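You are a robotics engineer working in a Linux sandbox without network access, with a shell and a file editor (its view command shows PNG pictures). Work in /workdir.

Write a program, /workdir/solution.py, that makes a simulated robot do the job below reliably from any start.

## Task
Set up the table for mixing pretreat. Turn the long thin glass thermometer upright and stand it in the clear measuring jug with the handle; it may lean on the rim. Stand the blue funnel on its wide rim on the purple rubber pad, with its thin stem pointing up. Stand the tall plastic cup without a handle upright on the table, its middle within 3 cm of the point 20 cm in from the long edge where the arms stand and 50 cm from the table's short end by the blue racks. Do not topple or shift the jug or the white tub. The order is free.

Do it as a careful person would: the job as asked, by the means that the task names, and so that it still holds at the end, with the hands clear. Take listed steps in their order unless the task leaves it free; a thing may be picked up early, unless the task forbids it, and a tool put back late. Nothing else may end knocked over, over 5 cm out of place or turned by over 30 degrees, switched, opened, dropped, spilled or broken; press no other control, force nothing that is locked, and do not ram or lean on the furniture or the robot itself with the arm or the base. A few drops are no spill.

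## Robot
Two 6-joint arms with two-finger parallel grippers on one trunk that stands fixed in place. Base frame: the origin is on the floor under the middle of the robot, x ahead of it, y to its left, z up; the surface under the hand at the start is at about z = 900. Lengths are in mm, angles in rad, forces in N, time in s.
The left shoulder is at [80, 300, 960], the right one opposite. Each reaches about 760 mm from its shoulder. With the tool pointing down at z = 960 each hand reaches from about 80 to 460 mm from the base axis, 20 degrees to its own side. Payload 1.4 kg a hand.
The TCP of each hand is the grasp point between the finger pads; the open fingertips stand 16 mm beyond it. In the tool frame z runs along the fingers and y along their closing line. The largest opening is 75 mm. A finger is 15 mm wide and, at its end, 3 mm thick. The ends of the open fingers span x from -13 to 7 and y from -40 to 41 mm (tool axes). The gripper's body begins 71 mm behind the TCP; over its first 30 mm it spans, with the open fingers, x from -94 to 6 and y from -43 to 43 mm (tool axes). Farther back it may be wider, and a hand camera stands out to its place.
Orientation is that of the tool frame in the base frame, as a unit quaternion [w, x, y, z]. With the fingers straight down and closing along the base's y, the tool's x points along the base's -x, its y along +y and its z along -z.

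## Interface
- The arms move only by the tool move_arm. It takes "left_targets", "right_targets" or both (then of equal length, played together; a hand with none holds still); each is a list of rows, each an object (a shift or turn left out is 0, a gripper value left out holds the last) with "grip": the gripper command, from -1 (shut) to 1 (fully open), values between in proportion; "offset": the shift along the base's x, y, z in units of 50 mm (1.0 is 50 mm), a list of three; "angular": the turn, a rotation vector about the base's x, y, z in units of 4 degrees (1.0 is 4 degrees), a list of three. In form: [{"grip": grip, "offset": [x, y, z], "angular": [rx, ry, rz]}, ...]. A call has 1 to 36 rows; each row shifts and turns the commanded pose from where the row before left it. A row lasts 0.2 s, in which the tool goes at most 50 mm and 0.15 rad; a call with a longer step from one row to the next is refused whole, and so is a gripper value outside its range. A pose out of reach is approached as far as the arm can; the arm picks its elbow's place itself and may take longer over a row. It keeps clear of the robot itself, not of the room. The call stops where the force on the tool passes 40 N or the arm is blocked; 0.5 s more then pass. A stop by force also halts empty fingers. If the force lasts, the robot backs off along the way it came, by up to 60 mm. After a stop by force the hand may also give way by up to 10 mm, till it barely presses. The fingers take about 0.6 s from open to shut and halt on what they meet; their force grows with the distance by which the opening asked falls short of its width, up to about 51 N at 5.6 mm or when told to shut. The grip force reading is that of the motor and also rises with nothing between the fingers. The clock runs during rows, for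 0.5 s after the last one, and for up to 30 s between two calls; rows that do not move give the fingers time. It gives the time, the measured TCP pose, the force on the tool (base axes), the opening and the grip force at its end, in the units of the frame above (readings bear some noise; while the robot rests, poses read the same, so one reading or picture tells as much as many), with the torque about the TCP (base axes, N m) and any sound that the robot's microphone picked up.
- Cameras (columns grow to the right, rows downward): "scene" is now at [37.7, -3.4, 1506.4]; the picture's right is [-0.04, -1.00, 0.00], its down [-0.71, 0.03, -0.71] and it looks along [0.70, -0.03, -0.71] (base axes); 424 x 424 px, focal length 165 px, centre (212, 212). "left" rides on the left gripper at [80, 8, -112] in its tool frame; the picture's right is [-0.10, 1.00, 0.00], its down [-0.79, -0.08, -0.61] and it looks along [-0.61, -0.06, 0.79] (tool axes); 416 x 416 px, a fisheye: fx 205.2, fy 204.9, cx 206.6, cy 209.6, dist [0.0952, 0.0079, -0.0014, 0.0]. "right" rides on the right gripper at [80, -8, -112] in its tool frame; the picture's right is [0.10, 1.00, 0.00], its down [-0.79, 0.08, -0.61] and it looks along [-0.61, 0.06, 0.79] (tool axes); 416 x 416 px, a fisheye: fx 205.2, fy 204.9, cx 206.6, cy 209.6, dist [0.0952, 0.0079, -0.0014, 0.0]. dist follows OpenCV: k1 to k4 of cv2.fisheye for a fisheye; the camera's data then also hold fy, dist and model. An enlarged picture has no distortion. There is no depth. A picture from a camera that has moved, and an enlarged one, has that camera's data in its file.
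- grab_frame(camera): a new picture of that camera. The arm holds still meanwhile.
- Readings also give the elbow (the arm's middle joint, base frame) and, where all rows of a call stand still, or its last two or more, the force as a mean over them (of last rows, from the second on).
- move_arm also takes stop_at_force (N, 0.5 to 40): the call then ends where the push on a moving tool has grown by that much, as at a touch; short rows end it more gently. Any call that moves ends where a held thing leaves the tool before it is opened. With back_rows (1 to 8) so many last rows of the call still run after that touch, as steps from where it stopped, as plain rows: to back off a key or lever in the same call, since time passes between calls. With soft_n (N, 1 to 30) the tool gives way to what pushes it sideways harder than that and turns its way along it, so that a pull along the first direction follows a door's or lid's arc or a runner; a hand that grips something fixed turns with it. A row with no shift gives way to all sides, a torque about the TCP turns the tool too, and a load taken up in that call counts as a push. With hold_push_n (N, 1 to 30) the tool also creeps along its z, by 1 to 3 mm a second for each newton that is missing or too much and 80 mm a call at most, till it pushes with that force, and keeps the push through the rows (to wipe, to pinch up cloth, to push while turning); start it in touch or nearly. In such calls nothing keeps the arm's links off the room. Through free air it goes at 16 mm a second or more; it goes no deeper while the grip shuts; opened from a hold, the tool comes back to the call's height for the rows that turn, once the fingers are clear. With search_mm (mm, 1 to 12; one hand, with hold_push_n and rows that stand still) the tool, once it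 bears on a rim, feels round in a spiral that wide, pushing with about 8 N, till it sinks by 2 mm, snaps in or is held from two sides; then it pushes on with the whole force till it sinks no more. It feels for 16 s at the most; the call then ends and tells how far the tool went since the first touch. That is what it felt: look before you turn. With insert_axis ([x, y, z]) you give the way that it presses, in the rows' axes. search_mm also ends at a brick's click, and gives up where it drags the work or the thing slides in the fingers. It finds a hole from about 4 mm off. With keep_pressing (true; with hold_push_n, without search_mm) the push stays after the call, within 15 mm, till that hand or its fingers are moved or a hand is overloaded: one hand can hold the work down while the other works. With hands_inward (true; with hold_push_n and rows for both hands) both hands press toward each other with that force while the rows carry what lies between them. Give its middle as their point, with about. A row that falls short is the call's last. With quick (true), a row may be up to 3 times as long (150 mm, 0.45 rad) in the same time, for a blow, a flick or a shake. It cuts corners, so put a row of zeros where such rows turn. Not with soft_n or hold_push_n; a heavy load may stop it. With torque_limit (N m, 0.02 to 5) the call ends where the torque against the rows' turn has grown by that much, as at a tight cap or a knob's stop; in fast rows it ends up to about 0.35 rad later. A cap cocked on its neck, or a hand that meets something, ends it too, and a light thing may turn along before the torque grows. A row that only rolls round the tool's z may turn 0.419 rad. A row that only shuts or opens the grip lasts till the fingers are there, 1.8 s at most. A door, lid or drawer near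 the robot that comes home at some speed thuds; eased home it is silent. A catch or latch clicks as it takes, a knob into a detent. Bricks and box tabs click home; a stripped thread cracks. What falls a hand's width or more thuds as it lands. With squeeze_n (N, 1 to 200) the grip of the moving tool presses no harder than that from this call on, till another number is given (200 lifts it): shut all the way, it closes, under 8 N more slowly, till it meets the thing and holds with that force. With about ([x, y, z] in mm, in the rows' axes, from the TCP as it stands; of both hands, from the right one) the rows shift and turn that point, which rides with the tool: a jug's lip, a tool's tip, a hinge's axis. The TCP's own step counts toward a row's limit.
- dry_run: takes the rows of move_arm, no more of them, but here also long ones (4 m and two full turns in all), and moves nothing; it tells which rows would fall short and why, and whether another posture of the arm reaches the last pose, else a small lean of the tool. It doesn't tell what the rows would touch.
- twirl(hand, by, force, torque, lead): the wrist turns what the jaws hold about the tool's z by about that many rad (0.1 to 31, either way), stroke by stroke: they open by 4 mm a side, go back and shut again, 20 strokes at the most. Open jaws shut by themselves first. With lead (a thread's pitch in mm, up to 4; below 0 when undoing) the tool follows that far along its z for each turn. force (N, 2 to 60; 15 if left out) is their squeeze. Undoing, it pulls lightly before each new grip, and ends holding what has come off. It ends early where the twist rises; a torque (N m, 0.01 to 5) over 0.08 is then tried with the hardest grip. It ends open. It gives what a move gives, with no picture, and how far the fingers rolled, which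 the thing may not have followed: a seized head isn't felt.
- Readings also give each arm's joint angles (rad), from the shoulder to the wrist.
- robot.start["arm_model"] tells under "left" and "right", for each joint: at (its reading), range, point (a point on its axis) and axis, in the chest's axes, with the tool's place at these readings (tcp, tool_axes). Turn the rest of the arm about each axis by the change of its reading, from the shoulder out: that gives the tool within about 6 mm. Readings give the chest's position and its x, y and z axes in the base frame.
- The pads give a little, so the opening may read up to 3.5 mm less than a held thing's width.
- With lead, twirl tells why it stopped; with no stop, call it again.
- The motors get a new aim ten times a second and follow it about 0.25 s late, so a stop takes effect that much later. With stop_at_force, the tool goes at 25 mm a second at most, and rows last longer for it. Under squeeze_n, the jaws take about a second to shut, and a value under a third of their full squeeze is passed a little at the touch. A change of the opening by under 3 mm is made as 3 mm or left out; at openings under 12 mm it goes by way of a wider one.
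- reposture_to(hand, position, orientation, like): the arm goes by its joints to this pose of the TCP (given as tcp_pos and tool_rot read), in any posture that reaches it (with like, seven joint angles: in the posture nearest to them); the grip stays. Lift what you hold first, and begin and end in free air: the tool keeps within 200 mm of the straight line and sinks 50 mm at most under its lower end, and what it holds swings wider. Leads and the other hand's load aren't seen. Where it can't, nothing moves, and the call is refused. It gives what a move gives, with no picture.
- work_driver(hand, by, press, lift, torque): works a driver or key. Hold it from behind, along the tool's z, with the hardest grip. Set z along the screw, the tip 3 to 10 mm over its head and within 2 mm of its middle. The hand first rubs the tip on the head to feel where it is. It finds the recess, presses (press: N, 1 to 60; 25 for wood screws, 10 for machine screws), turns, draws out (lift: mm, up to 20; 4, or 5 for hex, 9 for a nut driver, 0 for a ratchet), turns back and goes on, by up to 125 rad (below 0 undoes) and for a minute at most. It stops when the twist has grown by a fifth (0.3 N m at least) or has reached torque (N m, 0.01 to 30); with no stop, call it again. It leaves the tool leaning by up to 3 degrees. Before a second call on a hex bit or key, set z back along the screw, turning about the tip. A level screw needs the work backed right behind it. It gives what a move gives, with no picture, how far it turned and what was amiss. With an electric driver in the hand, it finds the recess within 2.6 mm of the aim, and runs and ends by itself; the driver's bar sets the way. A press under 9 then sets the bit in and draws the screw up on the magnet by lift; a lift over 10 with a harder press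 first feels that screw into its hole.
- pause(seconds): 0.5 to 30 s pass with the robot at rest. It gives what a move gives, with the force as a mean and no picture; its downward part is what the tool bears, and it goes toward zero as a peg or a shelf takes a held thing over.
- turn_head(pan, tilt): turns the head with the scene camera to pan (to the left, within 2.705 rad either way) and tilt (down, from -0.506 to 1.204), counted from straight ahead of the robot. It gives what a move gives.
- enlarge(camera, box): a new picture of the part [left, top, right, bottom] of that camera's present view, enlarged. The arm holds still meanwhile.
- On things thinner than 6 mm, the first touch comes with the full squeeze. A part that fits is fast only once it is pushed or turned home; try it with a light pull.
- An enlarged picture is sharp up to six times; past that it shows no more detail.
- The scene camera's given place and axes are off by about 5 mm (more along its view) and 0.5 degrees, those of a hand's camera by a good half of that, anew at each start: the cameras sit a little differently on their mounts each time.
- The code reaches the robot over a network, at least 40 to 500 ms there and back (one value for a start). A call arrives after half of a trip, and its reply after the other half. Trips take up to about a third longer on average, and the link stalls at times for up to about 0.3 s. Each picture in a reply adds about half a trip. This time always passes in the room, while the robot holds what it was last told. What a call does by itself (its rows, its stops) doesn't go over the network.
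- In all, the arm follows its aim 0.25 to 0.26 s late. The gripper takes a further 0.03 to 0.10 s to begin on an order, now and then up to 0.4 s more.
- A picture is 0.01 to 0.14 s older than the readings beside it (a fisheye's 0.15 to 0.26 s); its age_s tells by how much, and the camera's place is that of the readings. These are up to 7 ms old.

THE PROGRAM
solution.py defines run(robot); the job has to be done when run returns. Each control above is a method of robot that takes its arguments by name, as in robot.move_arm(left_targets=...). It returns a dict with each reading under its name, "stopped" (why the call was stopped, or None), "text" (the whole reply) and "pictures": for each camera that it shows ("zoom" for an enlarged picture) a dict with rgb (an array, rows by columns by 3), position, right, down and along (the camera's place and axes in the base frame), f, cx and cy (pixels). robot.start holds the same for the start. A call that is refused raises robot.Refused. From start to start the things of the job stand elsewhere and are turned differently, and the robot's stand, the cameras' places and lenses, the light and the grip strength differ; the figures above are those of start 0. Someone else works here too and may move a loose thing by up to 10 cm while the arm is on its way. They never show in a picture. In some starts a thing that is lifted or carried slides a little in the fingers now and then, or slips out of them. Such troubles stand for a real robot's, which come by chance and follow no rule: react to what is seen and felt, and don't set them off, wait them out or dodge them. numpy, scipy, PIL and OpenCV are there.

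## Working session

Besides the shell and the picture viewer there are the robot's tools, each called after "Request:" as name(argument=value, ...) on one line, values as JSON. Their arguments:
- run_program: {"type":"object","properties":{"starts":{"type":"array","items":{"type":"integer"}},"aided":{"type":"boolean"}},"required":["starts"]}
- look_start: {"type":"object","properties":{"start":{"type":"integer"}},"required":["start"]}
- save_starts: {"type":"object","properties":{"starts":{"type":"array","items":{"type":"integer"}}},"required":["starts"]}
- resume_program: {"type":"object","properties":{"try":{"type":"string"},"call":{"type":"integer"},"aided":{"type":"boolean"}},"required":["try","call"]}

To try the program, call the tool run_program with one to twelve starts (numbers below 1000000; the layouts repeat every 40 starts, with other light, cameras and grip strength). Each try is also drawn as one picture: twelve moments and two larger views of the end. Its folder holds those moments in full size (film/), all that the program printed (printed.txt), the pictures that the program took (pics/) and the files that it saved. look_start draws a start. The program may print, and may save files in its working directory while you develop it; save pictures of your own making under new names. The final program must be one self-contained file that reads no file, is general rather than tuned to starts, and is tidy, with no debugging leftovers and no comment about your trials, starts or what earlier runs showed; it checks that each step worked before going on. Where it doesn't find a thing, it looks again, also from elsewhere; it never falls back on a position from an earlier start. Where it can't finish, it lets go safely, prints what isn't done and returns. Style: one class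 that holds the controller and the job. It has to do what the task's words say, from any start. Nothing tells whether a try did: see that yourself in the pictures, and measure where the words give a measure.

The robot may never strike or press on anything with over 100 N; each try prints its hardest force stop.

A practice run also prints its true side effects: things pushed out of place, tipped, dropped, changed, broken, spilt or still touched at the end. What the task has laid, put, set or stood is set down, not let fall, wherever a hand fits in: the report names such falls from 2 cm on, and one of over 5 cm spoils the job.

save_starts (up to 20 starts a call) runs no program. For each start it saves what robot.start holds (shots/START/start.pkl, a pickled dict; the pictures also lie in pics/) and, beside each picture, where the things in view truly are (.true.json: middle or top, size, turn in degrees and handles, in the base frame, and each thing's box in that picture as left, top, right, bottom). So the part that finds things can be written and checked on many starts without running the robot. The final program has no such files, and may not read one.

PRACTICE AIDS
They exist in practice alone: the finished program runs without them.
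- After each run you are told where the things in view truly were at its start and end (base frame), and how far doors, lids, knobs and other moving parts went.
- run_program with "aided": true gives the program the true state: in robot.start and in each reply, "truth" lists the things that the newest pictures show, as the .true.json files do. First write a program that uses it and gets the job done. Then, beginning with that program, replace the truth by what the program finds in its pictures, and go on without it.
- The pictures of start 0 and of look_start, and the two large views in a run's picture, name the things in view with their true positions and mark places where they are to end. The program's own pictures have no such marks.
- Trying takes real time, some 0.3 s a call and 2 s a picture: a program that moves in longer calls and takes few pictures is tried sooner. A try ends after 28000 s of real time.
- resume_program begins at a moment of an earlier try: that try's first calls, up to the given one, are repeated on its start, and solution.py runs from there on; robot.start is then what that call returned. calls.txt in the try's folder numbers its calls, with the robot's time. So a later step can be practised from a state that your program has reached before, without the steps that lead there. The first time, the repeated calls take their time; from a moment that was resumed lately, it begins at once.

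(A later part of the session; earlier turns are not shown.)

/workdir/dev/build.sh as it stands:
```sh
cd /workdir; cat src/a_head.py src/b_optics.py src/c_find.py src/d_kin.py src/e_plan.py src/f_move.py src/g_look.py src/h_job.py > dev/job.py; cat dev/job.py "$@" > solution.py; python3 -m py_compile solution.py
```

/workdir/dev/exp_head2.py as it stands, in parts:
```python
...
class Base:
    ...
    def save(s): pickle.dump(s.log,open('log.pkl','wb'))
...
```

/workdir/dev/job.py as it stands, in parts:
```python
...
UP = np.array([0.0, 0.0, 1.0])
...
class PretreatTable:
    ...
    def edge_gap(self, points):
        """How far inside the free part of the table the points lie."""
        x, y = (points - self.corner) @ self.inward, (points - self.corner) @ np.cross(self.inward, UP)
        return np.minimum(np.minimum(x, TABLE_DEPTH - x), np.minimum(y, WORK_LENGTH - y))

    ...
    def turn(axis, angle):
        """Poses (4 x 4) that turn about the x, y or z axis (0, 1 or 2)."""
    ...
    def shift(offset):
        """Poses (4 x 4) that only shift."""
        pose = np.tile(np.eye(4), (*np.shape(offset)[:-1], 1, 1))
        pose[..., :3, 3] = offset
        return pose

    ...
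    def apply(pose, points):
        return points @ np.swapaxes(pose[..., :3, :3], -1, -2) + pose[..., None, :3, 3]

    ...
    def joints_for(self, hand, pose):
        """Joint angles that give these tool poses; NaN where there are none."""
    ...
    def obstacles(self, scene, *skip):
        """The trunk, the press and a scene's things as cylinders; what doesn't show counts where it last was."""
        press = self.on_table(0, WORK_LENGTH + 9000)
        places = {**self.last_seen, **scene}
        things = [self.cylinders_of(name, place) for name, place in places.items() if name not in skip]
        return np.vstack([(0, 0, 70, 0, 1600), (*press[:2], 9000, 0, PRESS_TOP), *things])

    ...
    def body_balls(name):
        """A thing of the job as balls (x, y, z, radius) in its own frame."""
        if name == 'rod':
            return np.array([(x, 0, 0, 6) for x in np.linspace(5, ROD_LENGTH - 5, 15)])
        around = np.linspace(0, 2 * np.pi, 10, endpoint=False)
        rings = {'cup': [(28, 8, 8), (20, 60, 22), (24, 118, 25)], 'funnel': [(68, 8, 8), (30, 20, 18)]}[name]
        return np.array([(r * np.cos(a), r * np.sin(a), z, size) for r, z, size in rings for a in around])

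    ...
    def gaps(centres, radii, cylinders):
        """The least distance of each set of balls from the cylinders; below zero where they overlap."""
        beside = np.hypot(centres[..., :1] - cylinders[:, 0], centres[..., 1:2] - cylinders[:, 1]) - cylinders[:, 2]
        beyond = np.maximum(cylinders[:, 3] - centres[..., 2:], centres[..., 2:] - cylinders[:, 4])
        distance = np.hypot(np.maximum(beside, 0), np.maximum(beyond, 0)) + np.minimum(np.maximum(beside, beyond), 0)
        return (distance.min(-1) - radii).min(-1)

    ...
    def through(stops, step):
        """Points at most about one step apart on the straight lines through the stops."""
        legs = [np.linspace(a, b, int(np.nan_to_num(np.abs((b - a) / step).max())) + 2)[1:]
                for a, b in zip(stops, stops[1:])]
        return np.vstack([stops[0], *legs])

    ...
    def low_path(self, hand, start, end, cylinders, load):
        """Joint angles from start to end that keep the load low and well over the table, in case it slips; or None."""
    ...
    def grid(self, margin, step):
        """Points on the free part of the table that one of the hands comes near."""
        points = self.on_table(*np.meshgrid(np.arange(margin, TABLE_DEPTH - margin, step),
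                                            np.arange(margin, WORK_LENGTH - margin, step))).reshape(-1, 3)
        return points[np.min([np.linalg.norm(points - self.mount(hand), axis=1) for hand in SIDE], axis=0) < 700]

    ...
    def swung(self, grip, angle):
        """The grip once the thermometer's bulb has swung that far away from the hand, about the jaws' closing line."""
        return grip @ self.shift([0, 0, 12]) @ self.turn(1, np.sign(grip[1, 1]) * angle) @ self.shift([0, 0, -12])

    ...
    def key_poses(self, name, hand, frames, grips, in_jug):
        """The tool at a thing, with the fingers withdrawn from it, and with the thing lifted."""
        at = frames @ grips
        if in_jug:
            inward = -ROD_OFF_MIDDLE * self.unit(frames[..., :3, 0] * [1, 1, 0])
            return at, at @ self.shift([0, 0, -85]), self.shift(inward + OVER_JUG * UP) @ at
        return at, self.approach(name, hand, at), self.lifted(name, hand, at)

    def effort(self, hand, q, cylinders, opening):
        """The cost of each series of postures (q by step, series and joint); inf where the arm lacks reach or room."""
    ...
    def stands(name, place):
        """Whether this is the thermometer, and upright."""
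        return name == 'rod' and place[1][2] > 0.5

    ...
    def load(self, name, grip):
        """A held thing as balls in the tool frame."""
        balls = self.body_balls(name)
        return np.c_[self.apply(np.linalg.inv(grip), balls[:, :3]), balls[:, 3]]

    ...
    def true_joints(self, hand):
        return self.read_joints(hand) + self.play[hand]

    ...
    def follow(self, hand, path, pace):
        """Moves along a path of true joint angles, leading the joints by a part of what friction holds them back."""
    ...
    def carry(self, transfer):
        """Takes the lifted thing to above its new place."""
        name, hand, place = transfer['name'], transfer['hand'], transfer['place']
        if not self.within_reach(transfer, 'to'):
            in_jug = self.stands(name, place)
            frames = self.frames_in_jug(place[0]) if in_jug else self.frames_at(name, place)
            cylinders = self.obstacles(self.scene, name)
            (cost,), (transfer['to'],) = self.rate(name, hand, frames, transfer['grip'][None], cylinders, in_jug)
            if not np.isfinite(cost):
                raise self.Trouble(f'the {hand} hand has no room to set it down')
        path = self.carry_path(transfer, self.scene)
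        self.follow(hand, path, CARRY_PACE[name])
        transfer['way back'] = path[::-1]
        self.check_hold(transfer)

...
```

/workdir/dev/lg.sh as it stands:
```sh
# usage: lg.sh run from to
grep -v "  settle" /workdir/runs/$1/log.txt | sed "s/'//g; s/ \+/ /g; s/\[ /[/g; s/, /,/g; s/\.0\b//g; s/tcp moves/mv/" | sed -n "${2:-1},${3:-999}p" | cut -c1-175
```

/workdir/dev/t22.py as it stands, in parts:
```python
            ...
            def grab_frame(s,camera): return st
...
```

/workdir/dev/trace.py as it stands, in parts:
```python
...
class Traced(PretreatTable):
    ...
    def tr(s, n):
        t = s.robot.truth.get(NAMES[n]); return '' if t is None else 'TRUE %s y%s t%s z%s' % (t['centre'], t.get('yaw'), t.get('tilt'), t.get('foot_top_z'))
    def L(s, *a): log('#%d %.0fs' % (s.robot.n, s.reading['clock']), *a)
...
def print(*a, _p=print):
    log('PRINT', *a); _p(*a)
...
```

Request:
run_program(starts=[0,3,15], aided=true)

```text
start 0: the program ran to its end; ended at 324 s after 154 calls; force stops 0; side effects: none; picture: runs/064_start0/film.png
truly, at the start (base frame, mm): lab thermometer middle [449.0, -94.0, 905.0], turned -45.0 degrees; measuring jug middle [621.0, -336.0, 972.0], turned -3.0 degrees; funnel middle [686.0, -15.0, 962.0], turned -116.0 degrees; rubber pad middle [500.0, 301.0, 906.0], turned 146.0 degrees; plastic cup middle [677.0, 376.0, 970.0], turned -126.0 degrees; white table far end top [680.0, -20.0, 900.0], turned 0.0 degrees; white ink tub middle [963.0, 170.0, 954.0], turned -148.0 degrees; sleeve hoop middle [427.0, -604.0, 989.0], turned -16.0 degrees; sleeve hoop middle [443.0, -610.0, 974.0], turned 0.0 degrees; bar clamp middle [322.0, -804.0, 791.0], turned 0.0 degrees; sleeve platen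 middle [473.0, -809.0, 941.0], turned 0.0 degrees
truly, at the end (base frame, mm): lab thermometer middle [567.0, -301.0, 1053.0], turned 139.0 degrees; measuring jug middle [621.0, -336.0, 972.0], turned -3.0 degrees; funnel middle [505.0, 288.0, 974.0], turned -73.0 degrees; rubber pad middle [500.0, 301.0, 906.0], turned 146.0 degrees; plastic cup middle [510.0, -5.0, 970.0], turned -166.0 degrees; white table far end top [680.0, -20.0, 900.0], turned 0.0 degrees; white ink tub middle [963.0, 170.0, 954.0], turned -148.0 degrees; sleeve hoop middle [427.0, -604.0, 989.0], turned -16.0 degrees; bar clamp middle [322.0, -804.0, 791.0], turned 0.0 degrees; sleeve hoop middle [443.0, -610.0, 974.0], turned 0.0 degrees
truly, parts that move: second cuff lock turns from 0 (shut) to 100 (open) degrees: -1 at the start, -1 to -1 on the way, -1 at the end
Moving the rod: the right hand does not see the rod where it was
The table is set.

start 3: the program ran to its end; ended at 232 s after 122 calls; force stops 0; side effects: none; picture: runs/064_start3/film.png
truly, at the start (base frame, mm): lab thermometer middle [425.0, 23.0, 905.0], turned 78.0 degrees; measuring jug middle [374.0, -219.0, 972.0], turned 7.0 degrees; funnel middle [583.0, 103.0, 962.0], turned 93.0 degrees; rubber pad middle [425.0, 329.0, 906.0], turned -111.0 degrees; plastic cup middle [669.0, 311.0, 970.0], turned -103.0 degrees; white table far end top [680.0, 80.0, 900.0], turned 0.0 degrees; white ink tub middle [803.0, 178.0, 954.0], turned 50.0 degrees; sleeve hoop middle [427.0, -504.0, 989.0], turned -16.0 degrees; sleeve hoop middle [443.0, -510.0, 974.0], turned 0.0 degrees; bar clamp middle [322.0, -704.0, 791.0], turned 0.0 degrees; sleeve platen middle [473.0, -709.0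, 941.0], turned 0.0 degrees; clamp jaw middle [259.0, -704.0, 774.0], slid to 0.5 (shut 0.0, open -105.0)
truly, at the end (base frame, mm): lab thermometer middle [325.0, -184.0, 1053.0], turned 134.0 degrees; measuring jug middle [375.0, -219.0, 972.0], turned 7.0 degrees; funnel middle [420.0, 334.0, 974.0], turned 117.0 degrees; rubber pad middle [425.0, 329.0, 906.0], turned -111.0 degrees; plastic cup middle [501.0, 92.0, 970.0], turned -119.0 degrees; white table far end top [680.0, 80.0, 900.0], turned 0.0 degrees; white ink tub middle [803.0, 178.0, 954.0], turned 50.0 degrees; bar clamp middle [322.0, -704.0, 791.0], turned 0.0 degrees; sleeve hoop middle [427.0, -504.0, 989.0], turned -16.0 degrees; sleeve hoop middle [443.0, -510.0, 974.0], turned 0.0 degrees
truly, parts that move: clamp jaw slides from 0 (shut) to -105 (open) mm: 0.5 at the start, 0.5 to 0.5 on the way, 0.5 at the end
The table is set.

start 15: the program ran to its end; ended at 486 s after 223 calls; force stops 0; side effects: none; picture: runs/064_start15/film.png
truly, at the start (base frame, mm): lab thermometer middle [469.0, 17.0, 905.0], turned -121.0 degrees; measuring jug middle [655.0, -335.0, 972.0], turned 70.0 degrees; funnel middle [788.0, -82.0, 962.0], turned 58.0 degrees; rubber pad middle [579.0, 265.0, 906.0], turned 39.0 degrees; plastic cup middle [746.0, 116.0, 970.0], turned 175.0 degrees; white table far end top [680.0, -120.0, 900.0], turned 0.0 degrees; white ink tub middle [1025.0, -9.0, 954.0], turned 68.0 degrees; sleeve hoop middle [427.0, -704.0, 989.0], turned -16.0 degrees; sleeve hoop middle [443.0, -710.0, 974.0], turned 0.0 degrees; bar clamp middle [322.0, -904.0, 791.0], turned 0.0 degrees
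truly, at the end (base frame, mm): lab thermometer middle [613.0, -313.0, 1053.0], turned 141.0 degrees; measuring jug middle [655.0, -335.0, 972.0], turned 70.0 degrees; funnel middle [579.0, 268.0, 974.0], turned 72.0 degrees; rubber pad middle [579.0, 265.0, 906.0], turned 39.0 degrees; plastic cup middle [505.0, -103.0, 970.0], turned 53.0 degrees; white ink tub middle [1025.0, -9.0, 954.0], turned 68.0 degrees; sleeve hoop middle [427.0, -704.0, 989.0], turned -16.0 degrees
truly, parts that move: second cuff lock turns from 0 (shut) to 100 (open) degrees: -1 at the start, -1 to -1 on the way, -1 at the end
Moving the funnel: the right arm stopped: stopped in row 8 (right hand): the held thing left the tool; the commanded pose is now the measured one
Moving the rod: the right arm stopped: stopped in row 5 (right hand): the held thing left the tool; the commanded pose is now the measured one
The table is set.
```

```bash
cd /workdir && for s in 0 3 15; do echo == $s; grep -A9 "raised" runs/064_start$s/log.txt | cut -c1-190; done
```

```text
== 0
#125 270s   raised 70
#126 273s   loose 9.9 20.2
#127 276s   shut w 9.9 19.7
#128 276s   now TRUE [405.0, -289.0, 997.0] y-90.0 t8 z[969.0, 1024.0]
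#131 287s   swing 0 TRUE [592.0, -318.0, 1231.0] y142.0 t94 z[1081.0, 1381.0]
#132 287s   jug at [ 607.  -333.6] [-0.6  0.3] TRUE [621.0, -336.0, 972.0] y-3.0 t0 z[900.0, 1045.0]
#133 287s   rod [-5.5  2.6 -0.2] [-0.1 -0.7] 2 end-jug [ -0.1   6.8 178.7] way [-6.2  5. ] mid [ 597.6 -319.3 1228.2] TRUE [592.0, -318.0, 1231.0
#134 294s     settle [ 571.2 -311.9 1135.4] err [-0.8  0.  -1.3] calls 1
#138 301s     touch True [ 571.2 -311.9 1117.4] err [-0.  -1.2 -9.2] calls 4
#140 302s   rod [-0.5  2.3  5.9] [-0.4  0.3] 2 end-jug [-7.8 11.   3. ] way [-10.7   6.9] mid [ 583.2 -312.3 1051.8] TRUE [582.0, -314.0, 1053.0
== 3
#61 122s   raised 70
#62 125s   loose 10.1 25.6
#63 128s   shut w 10.1 25.9
#64 128s   now TRUE [416.0, 27.0, 1015.0] y77.0 t16 z[968.0, 1062.0]
#67 141s   swing 0 TRUE [348.0, -217.0, 1229.0] y140.0 t96 z[1079.0, 1379.0]
#68 141s   jug at [ 362.  -219.3] [ 0. -0.] TRUE [374.0, -219.0, 972.0] y7.0 t0 z[900.0, 1045.0]
#69 141s   rod [-2.6 -5.7 -2.1] [-1.3 -1.1] 2 end-jug [  3.4  -8.4 177.3] way [-8.9  7.6] mid [ 352.1 -216.3 1226.3] TRUE [348.0, -217.0, 1229.0
#70 144s     settle [ 345.8 -190.2 1301.1] err [-1.4 -0.2  0.2] calls 1
#71 144s   rod [-0.6 -2.6 -1.1] [0.2 0. ] 2 end-jug [ -2.3  -2.  188.6] way [-7.2  6.5] mid [ 349.  -211.5 1237.9] TRUE [344.0, -212.0, 1242.0
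#72 148s     settle [ 337.6 -178.  1138.6] err [-1.7  0.3  1.5] calls 1
== 15
```

```bash
cd /workdir && cat > dev/hook_swing.py <<'EOF'


_carry, _swing = Traced.carry, Traced.sight_swing
def _induced(s, t):
    if not (s.stands(t['name'], t['place']) and not getattr(s, 'induced', False)):
        return _carry(s, t)
    s.induced = True; h = t['hand']; end = s.joints_for(h, s.key_poses('rod', h, t['to'], t['grip'], True)[2]); cyl = s.obstacles(s.scene, 'rod')
    best = None
    for a in np.radians([40, 32, 25]):
        frames = (s.shift(s.grid(40, 40))[:, None] @ s.turn(2, np.arange(24) * np.pi / 12) @ s.shift([-200, 0, 5])).reshape(-1, 4, 4)
        b = s.body_balls('rod'); c = s.apply(frames, b[:, :3]); frames = frames[np.minimum(s.gaps(c, b[:, 3], cyl), s.edge_gap(c).min(1)) > 20]
        g = s.swung(t['grip'], a)
        P = np.array([s.shift(30 * UP) @ t['grip'], s.shift(3 * UP) @ t['grip'], s.shift(3 * UP) @ s.swung(t['grip'], a / 2), s.shift(3 * UP) @ g, s.shift(30 * UP) @ g])
        q = s.joints_for(h, frames @ P[:, None]); e = s.effort(h, q, cyl, 10)
        if e.min() < 12: best = a, q[:, e.argmin()]; break
    if best is None:
        s.fake = 0.6; s.L('  raised FAKE'); return _carry(s, t)
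    a, q = best; s.L('  raised by', np.degrees(a))
    s.follow(h, s.low_path(h, s.true_joints(h), q[0], cyl, s.load('rod', t['grip'])), 0.6)
    s.follow(h, s.through(q, 0.04), 0.25)
    s.robot.grab_frame(camera='scene'); s.L('  now', s.tr('rod'))
    path = s.low_path(h, s.true_joints(h), end, cyl, s.load('rod', s.swung(t['grip'], a)))
    s.follow(h, path, 0.6); t['way back'] = path[::-1]
def _faked(s, h, g):
    r = _swing(s, h, g); f = getattr(s, 'fake', 0); s.fake = 0; return f or r
Traced.carry, Traced.sight_swing = _induced, _faked
EOF
sh dev/build.sh dev/trace.py dev/hook_swing.py
```

```text
(no output)
```

Request:
run_program(starts=[0,3,23,1], aided=true)

```text
start 0: the program ran to its end; ended at 364 s after 178 calls; force stops 0; side effects: none; picture: runs/065_start0/film.png
truly, at the start (base frame, mm): lab thermometer middle [449.0, -94.0, 905.0], turned -45.0 degrees; measuring jug middle [621.0, -336.0, 972.0], turned -3.0 degrees; funnel middle [686.0, -15.0, 962.0], turned -116.0 degrees; rubber pad middle [500.0, 301.0, 906.0], turned 146.0 degrees; plastic cup middle [677.0, 376.0, 970.0], turned -126.0 degrees; white table far end top [680.0, -20.0, 900.0], turned 0.0 degrees; white ink tub middle [963.0, 170.0, 954.0], turned -148.0 degrees; sleeve hoop middle [427.0, -604.0, 989.0], turned -16.0 degrees; sleeve hoop middle [443.0, -610.0, 974.0], turned 0.0 degrees; bar clamp middle [322.0, -804.0, 791.0], turned 0.0 degrees; sleeve platen middle [473.0, -809.0, 941.0], turned 0.0 degrees
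truly, at the end (base frame, mm): lab thermometer middle [358.0, -224.0, 905.0], turned 19.0 degrees; measuring jug middle [618.0, -338.0, 972.0], turned -6.0 degrees; funnel middle [507.0, 287.0, 974.0], turned -75.0 degrees; rubber pad middle [500.0, 301.0, 906.0], turned 146.0 degrees; plastic cup middle [504.0, 2.0, 970.0], turned -169.0 degrees; white ink tub middle [963.0, 170.0, 954.0], turned -148.0 degrees; sleeve hoop middle [427.0, -604.0, 989.0], turned -16.0 degrees; bar clamp middle [322.0, -804.0, 791.0], turned 0.0 degrees; sleeve hoop middle [443.0, -610.0, 974.0], turned 0.0 degrees
truly, parts that move: second cuff lock turns from 0 (shut) to 100 (open) degrees: -1 at the start, -1 to -1 on the way, -1 at the end
Moving the rod: the thermometer does not come down on the jug's floor
While backing out: the right arm stopped: out of reach
While backing out: a pose is beyond the right arm
Not done: the thermometer does not stand in the jug

start 3: the program ran to its end; ended at 409 s after 182 calls; force stops 0; side effects: none; picture: runs/065_start3/film.png
truly, at the start (base frame, mm): lab thermometer middle [425.0, 23.0, 905.0], turned 78.0 degrees; measuring jug middle [374.0, -219.0, 972.0], turned 7.0 degrees; funnel middle [583.0, 103.0, 962.0], turned 93.0 degrees; rubber pad middle [425.0, 329.0, 906.0], turned -111.0 degrees; plastic cup middle [669.0, 311.0, 970.0], turned -103.0 degrees; white table far end top [680.0, 80.0, 900.0], turned 0.0 degrees; white ink tub middle [803.0, 178.0, 954.0], turned 50.0 degrees; sleeve hoop middle [427.0, -504.0, 989.0], turned -16.0 degrees; sleeve hoop middle [443.0, -510.0, 974.0], turned 0.0 degrees; bar clamp middle [322.0, -704.0, 791.0], turned 0.0 degrees; sleeve platen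 middle [473.0, -709.0, 941.0], turned 0.0 degrees; clamp jaw middle [259.0, -704.0, 774.0], slid to 0.5 (shut 0.0, open -105.0)
truly, at the end (base frame, mm): lab thermometer middle [325.0, -183.0, 1053.0], turned 135.0 degrees; measuring jug middle [375.0, -219.0, 972.0], turned 7.0 degrees; funnel middle [417.0, 334.0, 974.0], turned 118.0 degrees; rubber pad middle [425.0, 329.0, 906.0], turned -111.0 degrees; plastic cup middle [503.0, 96.0, 970.0], turned -122.0 degrees; white ink tub middle [803.0, 178.0, 954.0], turned 50.0 degrees; bar clamp middle [322.0, -704.0, 791.0], turned 0.0 degrees; sleeve hoop middle [427.0, -504.0, 989.0], turned -16.0 degrees; sleeve hoop middle [443.0, -510.0, 974.0], turned 0.0 degrees
truly, parts that move: clamp jaw slides from 0 (shut) to -105 (open) mm: 0.5 at the start, 0.5 to 0.5 on the way, 0.5 at the end
Moving the rod: the thermometer does not come over the middle of the jug
While backing out: the left arm stopped: out of reach
While backing out: a pose is beyond the left arm
Moving the rod: the left hand does not see the rod where it was
The table is set.

start 23: the program ran to its end; ended at 528 s after 263 calls; force stops 0; side effects: none; picture: runs/065_start23/film.png
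truly, at the start (base frame, mm): lab thermometer middle [437.0, -204.0, 905.0], turned -132.0 degrees; measuring jug middle [501.0, -494.0, 972.0], turned -5.0 degrees; funnel middle [830.0, -271.0, 962.0], turned 62.0 degrees; rubber pad middle [516.0, 132.0, 906.0], turned -90.0 degrees; plastic cup middle [796.0, 115.0, 970.0], turned 32.0 degrees; white table far end top [680.0, -220.0, 900.0], turned 0.0 degrees; white ink tub middle [1006.0, -31.0, 954.0], turned 98.0 degrees; sleeve hoop middle [427.0, -804.0, 989.0], turned -16.0 degrees; sleeve hoop middle [443.0, -810.0, 974.0], turned 0.0 degrees
truly, at the end (base frame, mm): lab thermometer middle [439.0, -492.0, 1026.0], turned 160.0 degrees; measuring jug middle [501.0, -494.0, 972.0], turned -5.0 degrees; funnel middle [515.0, 124.0, 974.0], turned 142.0 degrees; rubber pad middle [516.0, 132.0, 906.0], turned -90.0 degrees; plastic cup middle [514.0, -204.0, 970.0], turned -37.0 degrees; white table far end top [680.0, -220.0, 900.0], turned 0.0 degrees; white ink tub middle [1006.0, -31.0, 954.0], turned 98.0 degrees
truly, parts that move: second cuff lock turns from 0 (shut) to 100 (open) degrees: -1 at the start, -1 to -1 on the way, -1 at the end
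Moving the rod: the right hand does not see the rod where it was
The table is set.

start 1: the program ran to its end; ended at 297 s after 154 calls; force stops 0; side effects: none; picture: runs/065_start1/film.png
truly, at the start (base frame, mm): lab thermometer middle [433.0, -57.0, 905.0], turned -91.0 degrees; measuring jug middle [575.0, -323.0, 972.0], turned -55.0 degrees; funnel middle [743.0, 10.0, 962.0], turned 103.0 degrees; rubber pad middle [491.0, 287.0, 906.0], turned -82.0 degrees; plastic cup middle [678.0, 287.0, 970.0], turned 92.0 degrees; white table far end top [780.0, -120.0, 900.0], turned 0.0 degrees; white ink tub middle [951.0, 19.0, 954.0], turned 156.0 degrees
truly, at the end (base frame, mm): lab thermometer middle [511.0, -305.0, 1053.0], turned 180.0 degrees; measuring jug middle [569.0, -318.0, 972.0], turned -62.0 degrees; funnel middle [487.0, 291.0, 974.0], turned 129.0 degrees; rubber pad middle [491.0, 287.0, 906.0], turned -82.0 degrees; plastic cup middle [599.0, -106.0, 970.0], turned 53.0 degrees; white table far end top [780.0, -120.0, 900.0], turned 0.0 degrees; white ink tub middle [951.0, 19.0, 954.0], turned 156.0 degrees
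Moving the rod: the thermometer has swung round in the fingers
The table is set.
```

```bash
cd /workdir && for s in 0 3 23 1; do echo == $s; grep -A24 "raised" runs/065_start$s/log.txt | sed "s/'//g; s/ \+/ /g" | cut -c1-190; done
```

```text
== 0
#91 188s raised by 40.0
#95 207s now TRUE [337.0, -308.0, 938.0] y89.0 t10 z[919.0, 956.0]
#98 220s swing 0 TRUE [630.0, -326.0, 1243.0] y-177.0 t124 z[1116.0, 1370.0]
#99 220s jug at [ 606.9 -333.5] [-0.7 0.4] TRUE [621.0, -336.0, 972.0] y-3.0 t0 z[900.0, 1045.0]
#100 220s rod [-18.6 -1.8 4.8] [-7.8 -2.8] 1 end-jug [ 25.2 9.5 170.3] way [-21.2 -4.8] mid [ 600.3 -331.3 1216.7] TRUE [630.0, -326.0, 1243.0
#102 226s settle [ 578.3 -330.8 1331.9] err [ 0.6 -0.4 -0.4] calls 2
#103 226s rod [ 1.8 0.4 -0.5] [0.5 0.3] 1 end-jug [ -1.9 -0.5 190.2] way [-8.4 0.2] mid [ 592.4 -333.8 1239.6] TRUE [626.0, -331.0, 1259.0
#105 232s settle [ 564. -331.2 1167.1] err [-0.2 -0.5 2.6] calls 2
#113 256s touch False [ 564. -331.2 1149.1] err [ -0.1 0.2 -28.6] calls 8
PRINT Moving the rod: the thermometer does not come down on the jugs floor
#113 256s RECOVER None []
PRINT While backing out: the right arm stopped: out of reach
PRINT While backing out: a pose is beyond the right arm
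#148 317s gauge left [-0.4 0.7 -0.3 0.1 -0.9 1.8] [94. 99. 98.]
#150 321s gauge left [-0.4 0.7 -0.4 0.2 -1.2 1.9] [98. 99. 98.]
#152 324s gauge left [-0.4 1.2 -1. 0.5 -1.5 2. ] [98. 0. 89.]
#156 336s gauge right [ 0.3 1.6 -2.2 1.2 1. -0.7] [89. 99. 84.]
#158 340s gauge right [ 0.4 2. -2.6 1.3 1.5 -0.8] [97. 96. 83.]
#160 343s gauge right [ 0.4 2.4 -3.1 1.8 1.8 -1. ] [97. 96. 85.]
#178 363s SURVEY {pad: [499, 300, 912, -85, 53, 0], funnel: [507, 299, 912], cup: [506, 3, 900], jug: [605, -335, 900], tub: [966, 171, 900]} [cup, funnel]
PRINT Not done: the thermometer does not stand in the jug
== 3
#60 118s raised by 32.0
#64 141s now TRUE [459.0, 112.0, 935.0] y-134.0 t6 z[915.0, 955.0]
#67 153s swing 0 TRUE [366.0, -242.0, 1237.0] y124.0 t122 z[1108.0, 1367.0]
#68 153s jug at [ 361.9 -219.1] [ 0.1 -0. ] TRUE [374.0, -219.0, 972.0] y7.0 t0 z[900.0, 1045.0]
#69 153s rod [0. 0. 0.] [0. 0.] 0 end-jug [ 5.9 2.2 176.2] way [-6.7 5. ] mid [ 357.8 -209.4 1225.6] TRUE [366.0, -242.0, 1237.0
#71 156s settle [ 341.9 -194.8 1298.1] err [ 0.4 -0.5 0.1] calls 2
#72 156s rod [0. 0. 0.] [0. 0.] 0 end-jug [ 0.6 -0.7 189.2] way [-6.9 6.8] mid [ 352.1 -209.5 1238.5] TRUE [360.0, -242.0, 1250.0
#74 159s settle [ 341.9 -194.8 1298.1] err [ 0.8 -0.9 -2.4] calls 2
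#75 159s rod [0. 0. 0.] [0. 0.] 0 end-jug [ -0.1 -0.4 186.4] way [-6.4 6.5] mid [ 352.3 -209.7 1235.8] TRUE [360.0, -242.0, 1247.0
#77 162s settle [ 341.9 -194.8 1298.1] err [ 1.4 0.7 -1.8] calls 2
#78 162s rod [0. 0. 0.] [0. 0.] 0 end-jug [ 0.5 2.6 186.9] way [-6.4 5.9] mid [ 352.9 -207.6 1236.3] TRUE [359.0, -241.0, 1248.0
#79 163s settle [ 341.9 -194.8 1298.1] err [ 1.7 0.2 -2. ] calls 1
#80 163s rod [0. 0. 0.] [0. 0.] 0 end-jug [ 1.2 1.3 186.8] way [-6.6 6.2] mid [ 353.3 -208.4 1236.2] TRUE [359.0, -242.0, 1247.0
#82 166s settle [ 341.9 -194.8 1298.1] err [ 0.4 0. -0.6] calls 2
PRINT Moving the rod: the thermometer does not come over the middle of the jug
#82 166s RECOVER None []
#88 205s settle [438.7 86.7 930.5] err [ 33.9 131.7 68. ] calls 4
#94 228s touch True [438.7 86.7 916.5] err [-74. -63.4 3.3] calls 6
PRINT While backing out: the left arm stopped: out of reach
PRINT While backing out: a pose is beyond the left arm
#103 249s SURVEY {pad: [426, 327, 912, 37, 93, 0], rod: [480, 164, 905, -67, -74, 0], funnel: [424, 326, 912], cup: [671, 312, 900], jug: [362, -219, 900], tub: [807, 180, 900]} [funnel]
#103 249s MAKE cup left cost 0.2 tilt 32 [ -1.8 47. 137. ] to [502.1 97.4 900. ]
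#106 259s sight [ 0.1 -2. 2.6 -1.6 0. 4. ] [ 5.9 -0.4] [ 74. 100. 75.] tcp moves [ 2.9 -0.3 -9.9] TRUE [669.0, 311.0, 970.0] y-103.0 t0 z[900.0, 1040.0]
#107 262s settle [ 654.7 355.8 1072.4] err [-2. 0.8 -1.6] calls 1
#108 262s sight [ 0.1 -2.1 2.6 -1.5 0.1 4. ] [ 0.4 -1.2] [67. 96. 45.] tcp moves [-0.4 -0.3 0.3] TRUE [669.0, 311.0, 970.0] y-103.0 t0 z[900.0, 1040.0]
== 23
#172 360s raised by 25.0
#177 383s now TRUE [344.0, -394.0, 978.0] y90.0 t23 z[914.0, 1043.0]
#180 395s swing 0 TRUE [468.0, -493.0, 1232.0] y177.0 t95 z[1082.0, 1382.0]
#181 395s jug at [ 490.3 -496.7] [-0. 0.] TRUE [501.0, -494.0, 972.0] y-5.0 t0 z[900.0, 1045.0]
#182 395s rod [ 0.1 0. -0. ] [-0.3 -0.3] 1 end-jug [ -2.5 -0.5 183.2] way [-8.5 -0. ] mid [ 475. -497.3 1232.7] TRUE [468.0, -493.0, 1232.0
#184 401s settle [ 440.6 -490.4 1182.7] err [ 0.2 1.4 -1.8] calls 2
#187 407s touch True [ 440.6 -490.4 1164.7] err [ 1.4 -1.4 1.4] calls 3
#189 408s rod [-0. 1.4 0.1] [ 0. -0.2] 1 end-jug [ 1.4 -4.8 4.2] way [-14.4 1.8] mid [ 470.1 -498.8 1052.6] TRUE [464.0, -494.0, 1052.0
#192 411s settle [ 428.6 -491.7 1179.1] err [ 0.4 0.2 -1.3] calls 2
#193 412s settle [ 428.6 -491.7 1169.1] err [-0.5 0.6 0.6] calls 1
#204 422s SURVEY {pad: [519, 127, 912, 3, 100, 0], funnel: [787, -382, 900], cup: [727, 156, 900], jug: [490, -497, 900], tub: [1012, -35, 900], rod: [490, -497, 900, -54, 22, 81]} [rod]
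#204 422s MAKE cup left cost 3.3 tilt 26 [ -0.1 -47.1 138.2] to [ 504.5 -204.4 900. ]
#207 431s sight [-0.8 2.4 -3.6 3.1 -1.7 1. ] [-4.3 -0.1] [73. 74. 78.] tcp moves [-3.4 2.6 5.4] TRUE [722.0, 160.0, 970.0] y1.0 t0 z[900.0, 1040.0]
#209 434s settle [ 688.3 121.3 1072.3] err [ 1.1 -0.6 0.6] calls 2
#210 434s sight [-0.8 2.1 -3.4 3.1 -1.6 1.6] [ 0.1 -0.7] [63. 71. 53.] tcp moves [-0.3 0.4 1.3] TRUE [722.0, 160.0, 970.0] y1.0 t0 z[900.0, 1040.0]
#213 438s settle [ 699.6 114.8 1038.2] err [-0.4 0.8 -0.2] calls 3
#214 441s shut w 5.2 28.6
#215 443s settle [ 688.1 118.1 1068.2] err [ 0.7 1.6 -4.6] calls 1
#216 443s held [ 3 2 1 0 1 59] [-5 -2 3 -7 3 44] True foot [716.4 162. 926.8] tilt 1 w 5.2 TRUE [711.0, 162.0, 994.0] y0.0 t1 z[923.0, 1065.0]
#219 454s held [-2 -2 -3 1 0 51] [-4 -3 0 -5 2 38] True foot [ 498.9 -191.8 929.3] tilt 2 w 5.2 TRUE [502.0, -187.0, 993.0] y-35.0 t1 z[922.0, 1065.0]
#221 458s settle [ 461.4 -222.7 1054.2] err [ 0.4 -0.2 -2.4] calls 2
#223 460s touch True [ 461.4 -222.7 1040.2] err [ 2.2 -1.7 5.8] calls 2
#227 465s settle [ 457.7 -213. 1078.9] err [-1.5 0.1 0.5] calls 2
#233 473s SURVEY {pad: [519, 127, 912, 3, 100, 0], funnel: [787, -382, 900], cup: [520, -208, 900], jug: [490, -497, 900], tub: [1012, -35, 900], rod: [490, -497, 900, -54, 22, 81]} [cup, ro
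#233 473s MAKE funnel right cost 3.2 tilt 4 [ -2. 0. 112.1] to [518.8 126.9 912. ]
== 1
#94 180s raised FAKE
#97 191s swing 0 TRUE [552.0, -306.0, 1222.0] y-165.0 t94 z[1072.0, 1372.0]
PRINT Moving the rod: the thermometer has swung round in the fingers
#97 191s RECOVER None []
#97 191s LAY SWUNG
#101 205s settle [432.6 -69.9 930.1] err [ 0.3 -1.3 -0.7] calls 1
#104 211s touch True [432.6 -69.9 916.1] err [2.2 0.5 1.9] calls 3
#107 216s settle [426. -74.9 958.9] err [-0.4 0.9 -2.4] calls 1
#107 216s laid True
#113 225s SURVEY {pad: [483, 288, 912, -10, 99, 0], rod: [438, 164, 905, -1, -100, 0], funnel: [490, 287, 912], cup: [594, -107, 900], jug: [556, -307, 900], tub: [948, 20, 900]} [cup, funne
#113 225s MAKE rod right cost 3.4 tilt 90 [255. 0. 11.5] to [ 556.4 -306.9 900. 0. 0. 1. ]
#117 239s sight [ 0.2 1.2 -1. 2.5 1.7 0.9] [-2.3 0.6] [yellow] [54.] tcp moves [ 1.9 -0.5 0.7] TRUE [442.0, 13.0, 905.0] y-91.0 t0 z[900.0, 911.0]
#118 241s settle [423.4 -95.5 956.5] err [ 0.3 -0.9 -2.1] calls 1
#119 241s sight [ 0.2 1.2 -1. 2.5 1.7 0.9] [-0.5 -0.2] [yellow] [56.] tcp moves [ 0. 0. -0.] TRUE [442.0, 13.0, 905.0] y-91.0 t0 z[900.0, 911.0]
#120 242s settle [431.6 -90.8 930.5] err [ 0.8 -0.7 1. ] calls 1
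#123 248s touch True [431.6 -90.8 916.5] err [ 1.3 -1.1 -2.1] calls 3
#124 248s sight [ 0.2 0.5 -0.4 1.9 1.5 0.6] [ 2. -1.] [yellow] [56.] tcp moves [-0.6 0.1 -0.2] TRUE [442.0, 13.0, 905.0] y-91.0 t0 z[900.0, 911.0]
#125 252s shut w 9.9 25.3
#126 254s settle [423.1 -97.7 946.5] err [-1. -0.5 -4.4] calls 1
#129 264s swing 0 TRUE [548.0, -301.0, 1229.0] y-174.0 t95 z[1079.0, 1379.0]
#130 264s jug at [ 555.8 -306.4] [-0.7 0.5] TRUE [569.0, -318.0, 972.0] y-62.0 t0 z[900.0, 1045.0]
#131 264s rod [-7.5 2.8 -0.1] [1.2 0.2] 2 end-jug [ -3.1 5.5 182.3] way [-7.5 -0.4] mid [ 541.4 -301.5 1231.9] TRUE [548.0, -301.0, 1229.0
#133 270s settle [ 504.9 -309.2 1185.6] err [ 0.3 0.8 -2.3] calls 2
#136 276s touch True [ 504.9 -309.2 1167.6] err [-0.7 -0.1 -3. ] calls 3
#138 277s rod [ 0.1 -1.5 -0.5] [-0. -0.2] 2 end-jug [-4.5 -0.8 4.2] way [-13.1 -0.2] mid [ 531.7 -307.5 1052.9] TRUE [538.0, -306.0, 1053.0
```

```bash
cd /workdir && ls runs/065_start0/pics | sed -n 1,400p | grep -n "098\|100_" ; ls runs/065_start3/pics | grep "06[5-9]"; grep -n "def patches" -A32 src/c_find.py src/b_optics.py | cut -d- -f3- | head -60; grep -n "def fit_marks" -A36 src/*.py | cut -d- -f3-
```

```text
49:098_zoom.json
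50:098_zoom.png
065_left.json
065_left.png
068_left.json
068_left.png
src/c_find.py:64:    def patches(self, view, colour):
        """Patches of a colour as (strength, pixels), the strongest first."""
        excess = self.excess(view, colour)
        count, labels, stats, _ = cv2.connectedComponentsWithStats(((excess > 0) & ~view['hidden']).astype(np.uint8))
        strengths = np.bincount(labels.ravel(), np.maximum(excess, 0).ravel(), count)
        order = [k for k in np.argsort(-strengths) if k > 0 and stats[k, cv2.CC_STAT_AREA] >= 3]
        return [(strengths[k], np.argwhere(labels == k)[:, ::-1] + 0.5) for k in order[:60]]

    def rank_places(self, view, name, feet):
        """How well the outline of an upright cup, jug or tub shows with its foot at each of these places."""
        (r0, _), (r1, height), (rim, top) = PROFILE[name][0], PROFILE[name][1], PROFILE[name][-1]
        offset = view['eye'] - feet
        bearing = np.arctan2(offset[:, 1], offset[:, 0])[:, None]
        radius_at_eye = r0 + (r1 - r0) / height * offset[:, 2:]
        half = np.arccos(np.clip(radius_at_eye / np.hypot(offset[:, :1], offset[:, 1:2]), -1, 1))
        around = np.linspace(0, 2 * np.pi, 16, endpoint=False)
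        up = np.linspace(0.08, 0.88, 7)[:, None]
        base = bearing + half * np.linspace(-1, 1, 9)
        wall = [(out * (r0 + (r1 - r0) * up) + height * up * UP, out * (r1 - r0) + height * UP + 0 * up)
                for out in (self.heading(bearing + half), self.heading(bearing - half))]
        rings = [(r0 * self.heading(base), self.heading(base + np.pi / 2)),
                 (rim * self.heading(bearing + around) + top * UP, self.heading(bearing + around + np.pi / 2))]
        points, tangents = (np.concatenate(column, axis=1) for column in zip(*wall, *rings))
        return self.support(view, feet[:, None] + points, tangents, 0.9, 0.38 * (name == 'jug'))

    def fit_upright(self, view, name, foot):
        """The foot of an upright thing that stands about there, and how well its outline shows."""
        def model(x, held):
            points, tangents = self.outline(name, np.append(held, foot[2]), view['eye'], 4)
            return [(view, points + np.append(x - held, 0), tangents)]

        scale = view['focal'][0] / np.linalg.norm(foot - view['eye'])
        x, (merit,) = self.fit_edges(model, foot[:2], [15, 15], [max(1.2, scale * w) for w in (8, 5, 3, 2, 1.5, 1.5)])
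src/c_find.py:218:    def fit_marks(self, view, marks, spread, doubt, bulb='red'):
        """Adjusts parameters till bulb and collar, which marks(x) gives, are where the picture shows them.

        Looks up to about doubt mm from where they are expected. Returns the parameters, the independent ways in which
        they may still be off (one standard deviation in each row), and the colours that were seen.
        """
        x, seen = np.zeros(len(spread)), {}
        for k, colour in enumerate((bulb, 'yellow')):
            expected = marks(x)[k]
            scale = view['focal'][0] / np.linalg.norm(expected - view['eye'])
            spots = [(min(strength / scale ** 2, 10), pixels.mean(0)) for strength, pixels in self.patches(view, colour)
                     if len(pixels) < (300, 700)[k] * scale ** 2]
            weights = [strength * np.exp(-2 * np.sum((at - self.project(view, expected)) ** 2) / (scale * doubt) ** 2)
                       for strength, at in spots]
            if spots and max(weights) > 1:
                seen[colour] = k, spots[np.argmax(weights)][1], scale

        def misfit(x):
            pixels = self.project(view, marks(x * spread))
            return np.concatenate([x] + [(pixels[k] - at) / (1.5 * scale) for k, at, scale in seen.values()])

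        fit = least_squares(misfit, x)
        return fit.x * spread, np.linalg.cholesky(np.linalg.inv(fit.jac.T @ fit.jac)).T * spread, list(seen)
```

```bash
cd /workdir && ls runs/065_start0/pics | awk -F_ '{printf "%s ", $0}' | tr ' ' '\n' | grep png | tr '\n' ' ' | cut -c1-900; echo; grep -n "enlarge\|grab" runs/065_start0/calls.txt | awk '{print NR, $0}' | sed -n 36,56p; grep -n "enlarge\|grab" runs/065_start3/calls.txt | awk '{print NR, $0}' | sed -n 22,36p; grep -n "def excess" -A16 src/*.py | cut -d- -f3-
```

```text
000_left.png 000_right.png 000_scene.png 010_scene.png 011_zoom.png 012_zoom.png 013_zoom.png 016_left.png 022_right.png 026_zoom.png 027_zoom.png 028_zoom.png 032_left.png 035_left.png 042_left.png 046_left.png 058_zoom.png 059_zoom.png 060_zoom.png 065_left.png 069_left.png 081_left.png 083_left.png 097_zoom.png 098_zoom.png 099_zoom.png 103_right.png 105_right.png 112_right.png 119_scene.png 123_zoom.png 124_zoom.png 125_zoom.png 128_zoom.png 151_zoom.png 152_zoom.png 154_zoom.png 155_zoom.png 157_scene.png 158_zoom.png 160_scene.png 161_zoom.png 162_zoom.png 163_zoom.png 164_zoom.png 165_zoom.png 166_zoom.png 167_zoom.png 168_zoom.png 169_zoom.png 170_zoom.png 171_zoom.png 173_scene.png 174_zoom.png 176_scene.png 178_left.png 180_left.png 182_left.png 187_right.png 189_right.png 191_right.png 195_zoom.png 196_zoom.png 197_zoom.png 198_zoom.png 199_zoom.png 200_zoom.png 201_zoom.png 2

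36 127:127 298.6 s grab_frame
37 128:128 299.1 s enlarge
38 130:130 301.3 s grab_frame
39 131:131 301.9 s enlarge
40 132:132 302.5 s enlarge
41 133:133 303.0 s enlarge
42 134:134 303.6 s enlarge
43 135:135 304.2 s enlarge
44 136:136 304.8 s enlarge
45 137:137 305.4 s enlarge
46 138:138 305.9 s enlarge
47 139:139 306.5 s enlarge
48 140:140 307.1 s enlarge
49 141:141 308.3 s enlarge
50 143:143 310.5 s grab_frame
51 144:144 311.1 s enlarge
52 146:146 313.3 s grab_frame
53 148:148 317.6 s grab_frame
54 150:150 321.2 s grab_frame
55 152:152 324.9 s grab_frame
56 156:156 336.5 s grab_frame
22 68:68 153.4 s enlarge
23 69:69 153.8 s enlarge
24 72:72 156.8 s enlarge
25 75:75 159.3 s enlarge
26 78:78 161.9 s enlarge
27 80:80 163.5 s enlarge
28 101:101 248.9 s enlarge
29 102:102 249.3 s enlarge
30 103:103 249.7 s enlarge
31 106:106 259.1 s grab_frame
32 108:108 261.9 s grab_frame
33 115:115 272.7 s grab_frame
34 117:117 280.6 s grab_frame
35 127:127 299.3 s enlarge
36 128:128 299.7 s enlarge
src/c_find.py:53:    def excess(self, view, colour):
        """By how much each pixel is of that colour; below zero where it isn't."""
        red, green, blue = np.moveaxis(self.tint(view), -1, 0)
        redness = np.minimum(red - green, red - blue) - 0.5 * np.abs(green - blue)
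        return {'red': redness - 0.25,
                'pale red': redness - 0.09,
                'yellow': np.minimum(red - blue, green - blue) - 0.27,
                'blue': np.minimum(blue - red - 0.35, blue - green - 0.2),
                'white': np.minimum(red, green) + 0.45,
                'purple': np.minimum(np.minimum(red, blue) - green - 0.08, -0.6 - green)}[colour]

    def patches(self, view, colour):
        """Patches of a colour as (strength, pixels), the strongest first."""
        excess = self.excess(view, colour)
        count, labels, stats, _ = cv2.connectedComponentsWithStats(((excess > 0) & ~view['hidden']).astype(np.uint8))
        strengths = np.bincount(labels.ravel(), np.maximum(excess, 0).ravel(), count)
        order = [k for k in np.argsort(-strengths) if k > 0 and stats[k, cv2.CC_STAT_AREA] >= 3]
```

```bash
cd /workdir && ls runs/065_start3/pics | grep png | tr '\n' ' ' | cut -c1-700; python3 - <<'EOF'
from PIL import Image
import glob
def pick(run,k):
    fs=sorted(f for f in glob.glob('runs/%s/pics/*.png'%run) if '000_' not in f); return fs[k]
import re
def byCall(run,c):
    L=[int(l.split()[0]) for l in open('runs/%s/calls.txt'%run) if 'enlarge' in l or 'grab' in l]; return pick(run,L.index(c))
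fs=[byCall('065_start0',98),byCall('065_start0',100),byCall('065_start3',67),byCall('065_start3',69)]
print(fs)
W=Image.new('RGB',(1200,1200))
for k,f in enumerate(fs): W.paste(Image.open(f).resize((600,600)),(k%2*600,k//2*600))
W.save('dev/vsw.png')
EOF
```

```text
000_left.png 000_right.png 000_scene.png 010_scene.png 011_zoom.png 012_zoom.png 013_zoom.png 016_left.png 021_right.png 026_zoom.png 027_zoom.png 028_zoom.png 033_left.png 035_left.png 042_left.png 045_left.png 058_zoom.png 059_zoom.png 060_zoom.png 065_left.png 068_left.png 074_left.png 084_scene.png 088_zoom.png 089_zoom.png 090_zoom.png 093_zoom.png 097_zoom.png 100_zoom.png 102_zoom.png 129_zoom.png 130_zoom.png 131_zoom.png 135_left.png 137_left.png 144_left.png 147_left.png 158_zoom.png 159_zoom.png 160_zoom.png 165_left.png 167_left.png 172_zoom.png 173_zoom.png 174_zoom.png 178_left.png 181_left.png 185_left.png 191_zoom.png 192_zoom.png 193_zoom.png 201_zoom.png 215_zoom.png 217_zo
['runs/065_start0/pics/123_zoom.png', 'runs/065_start0/pics/125_zoom.png', 'runs/065_start3/pics/088_zoom.png', 'runs/065_start3/pics/090_zoom.png']
```

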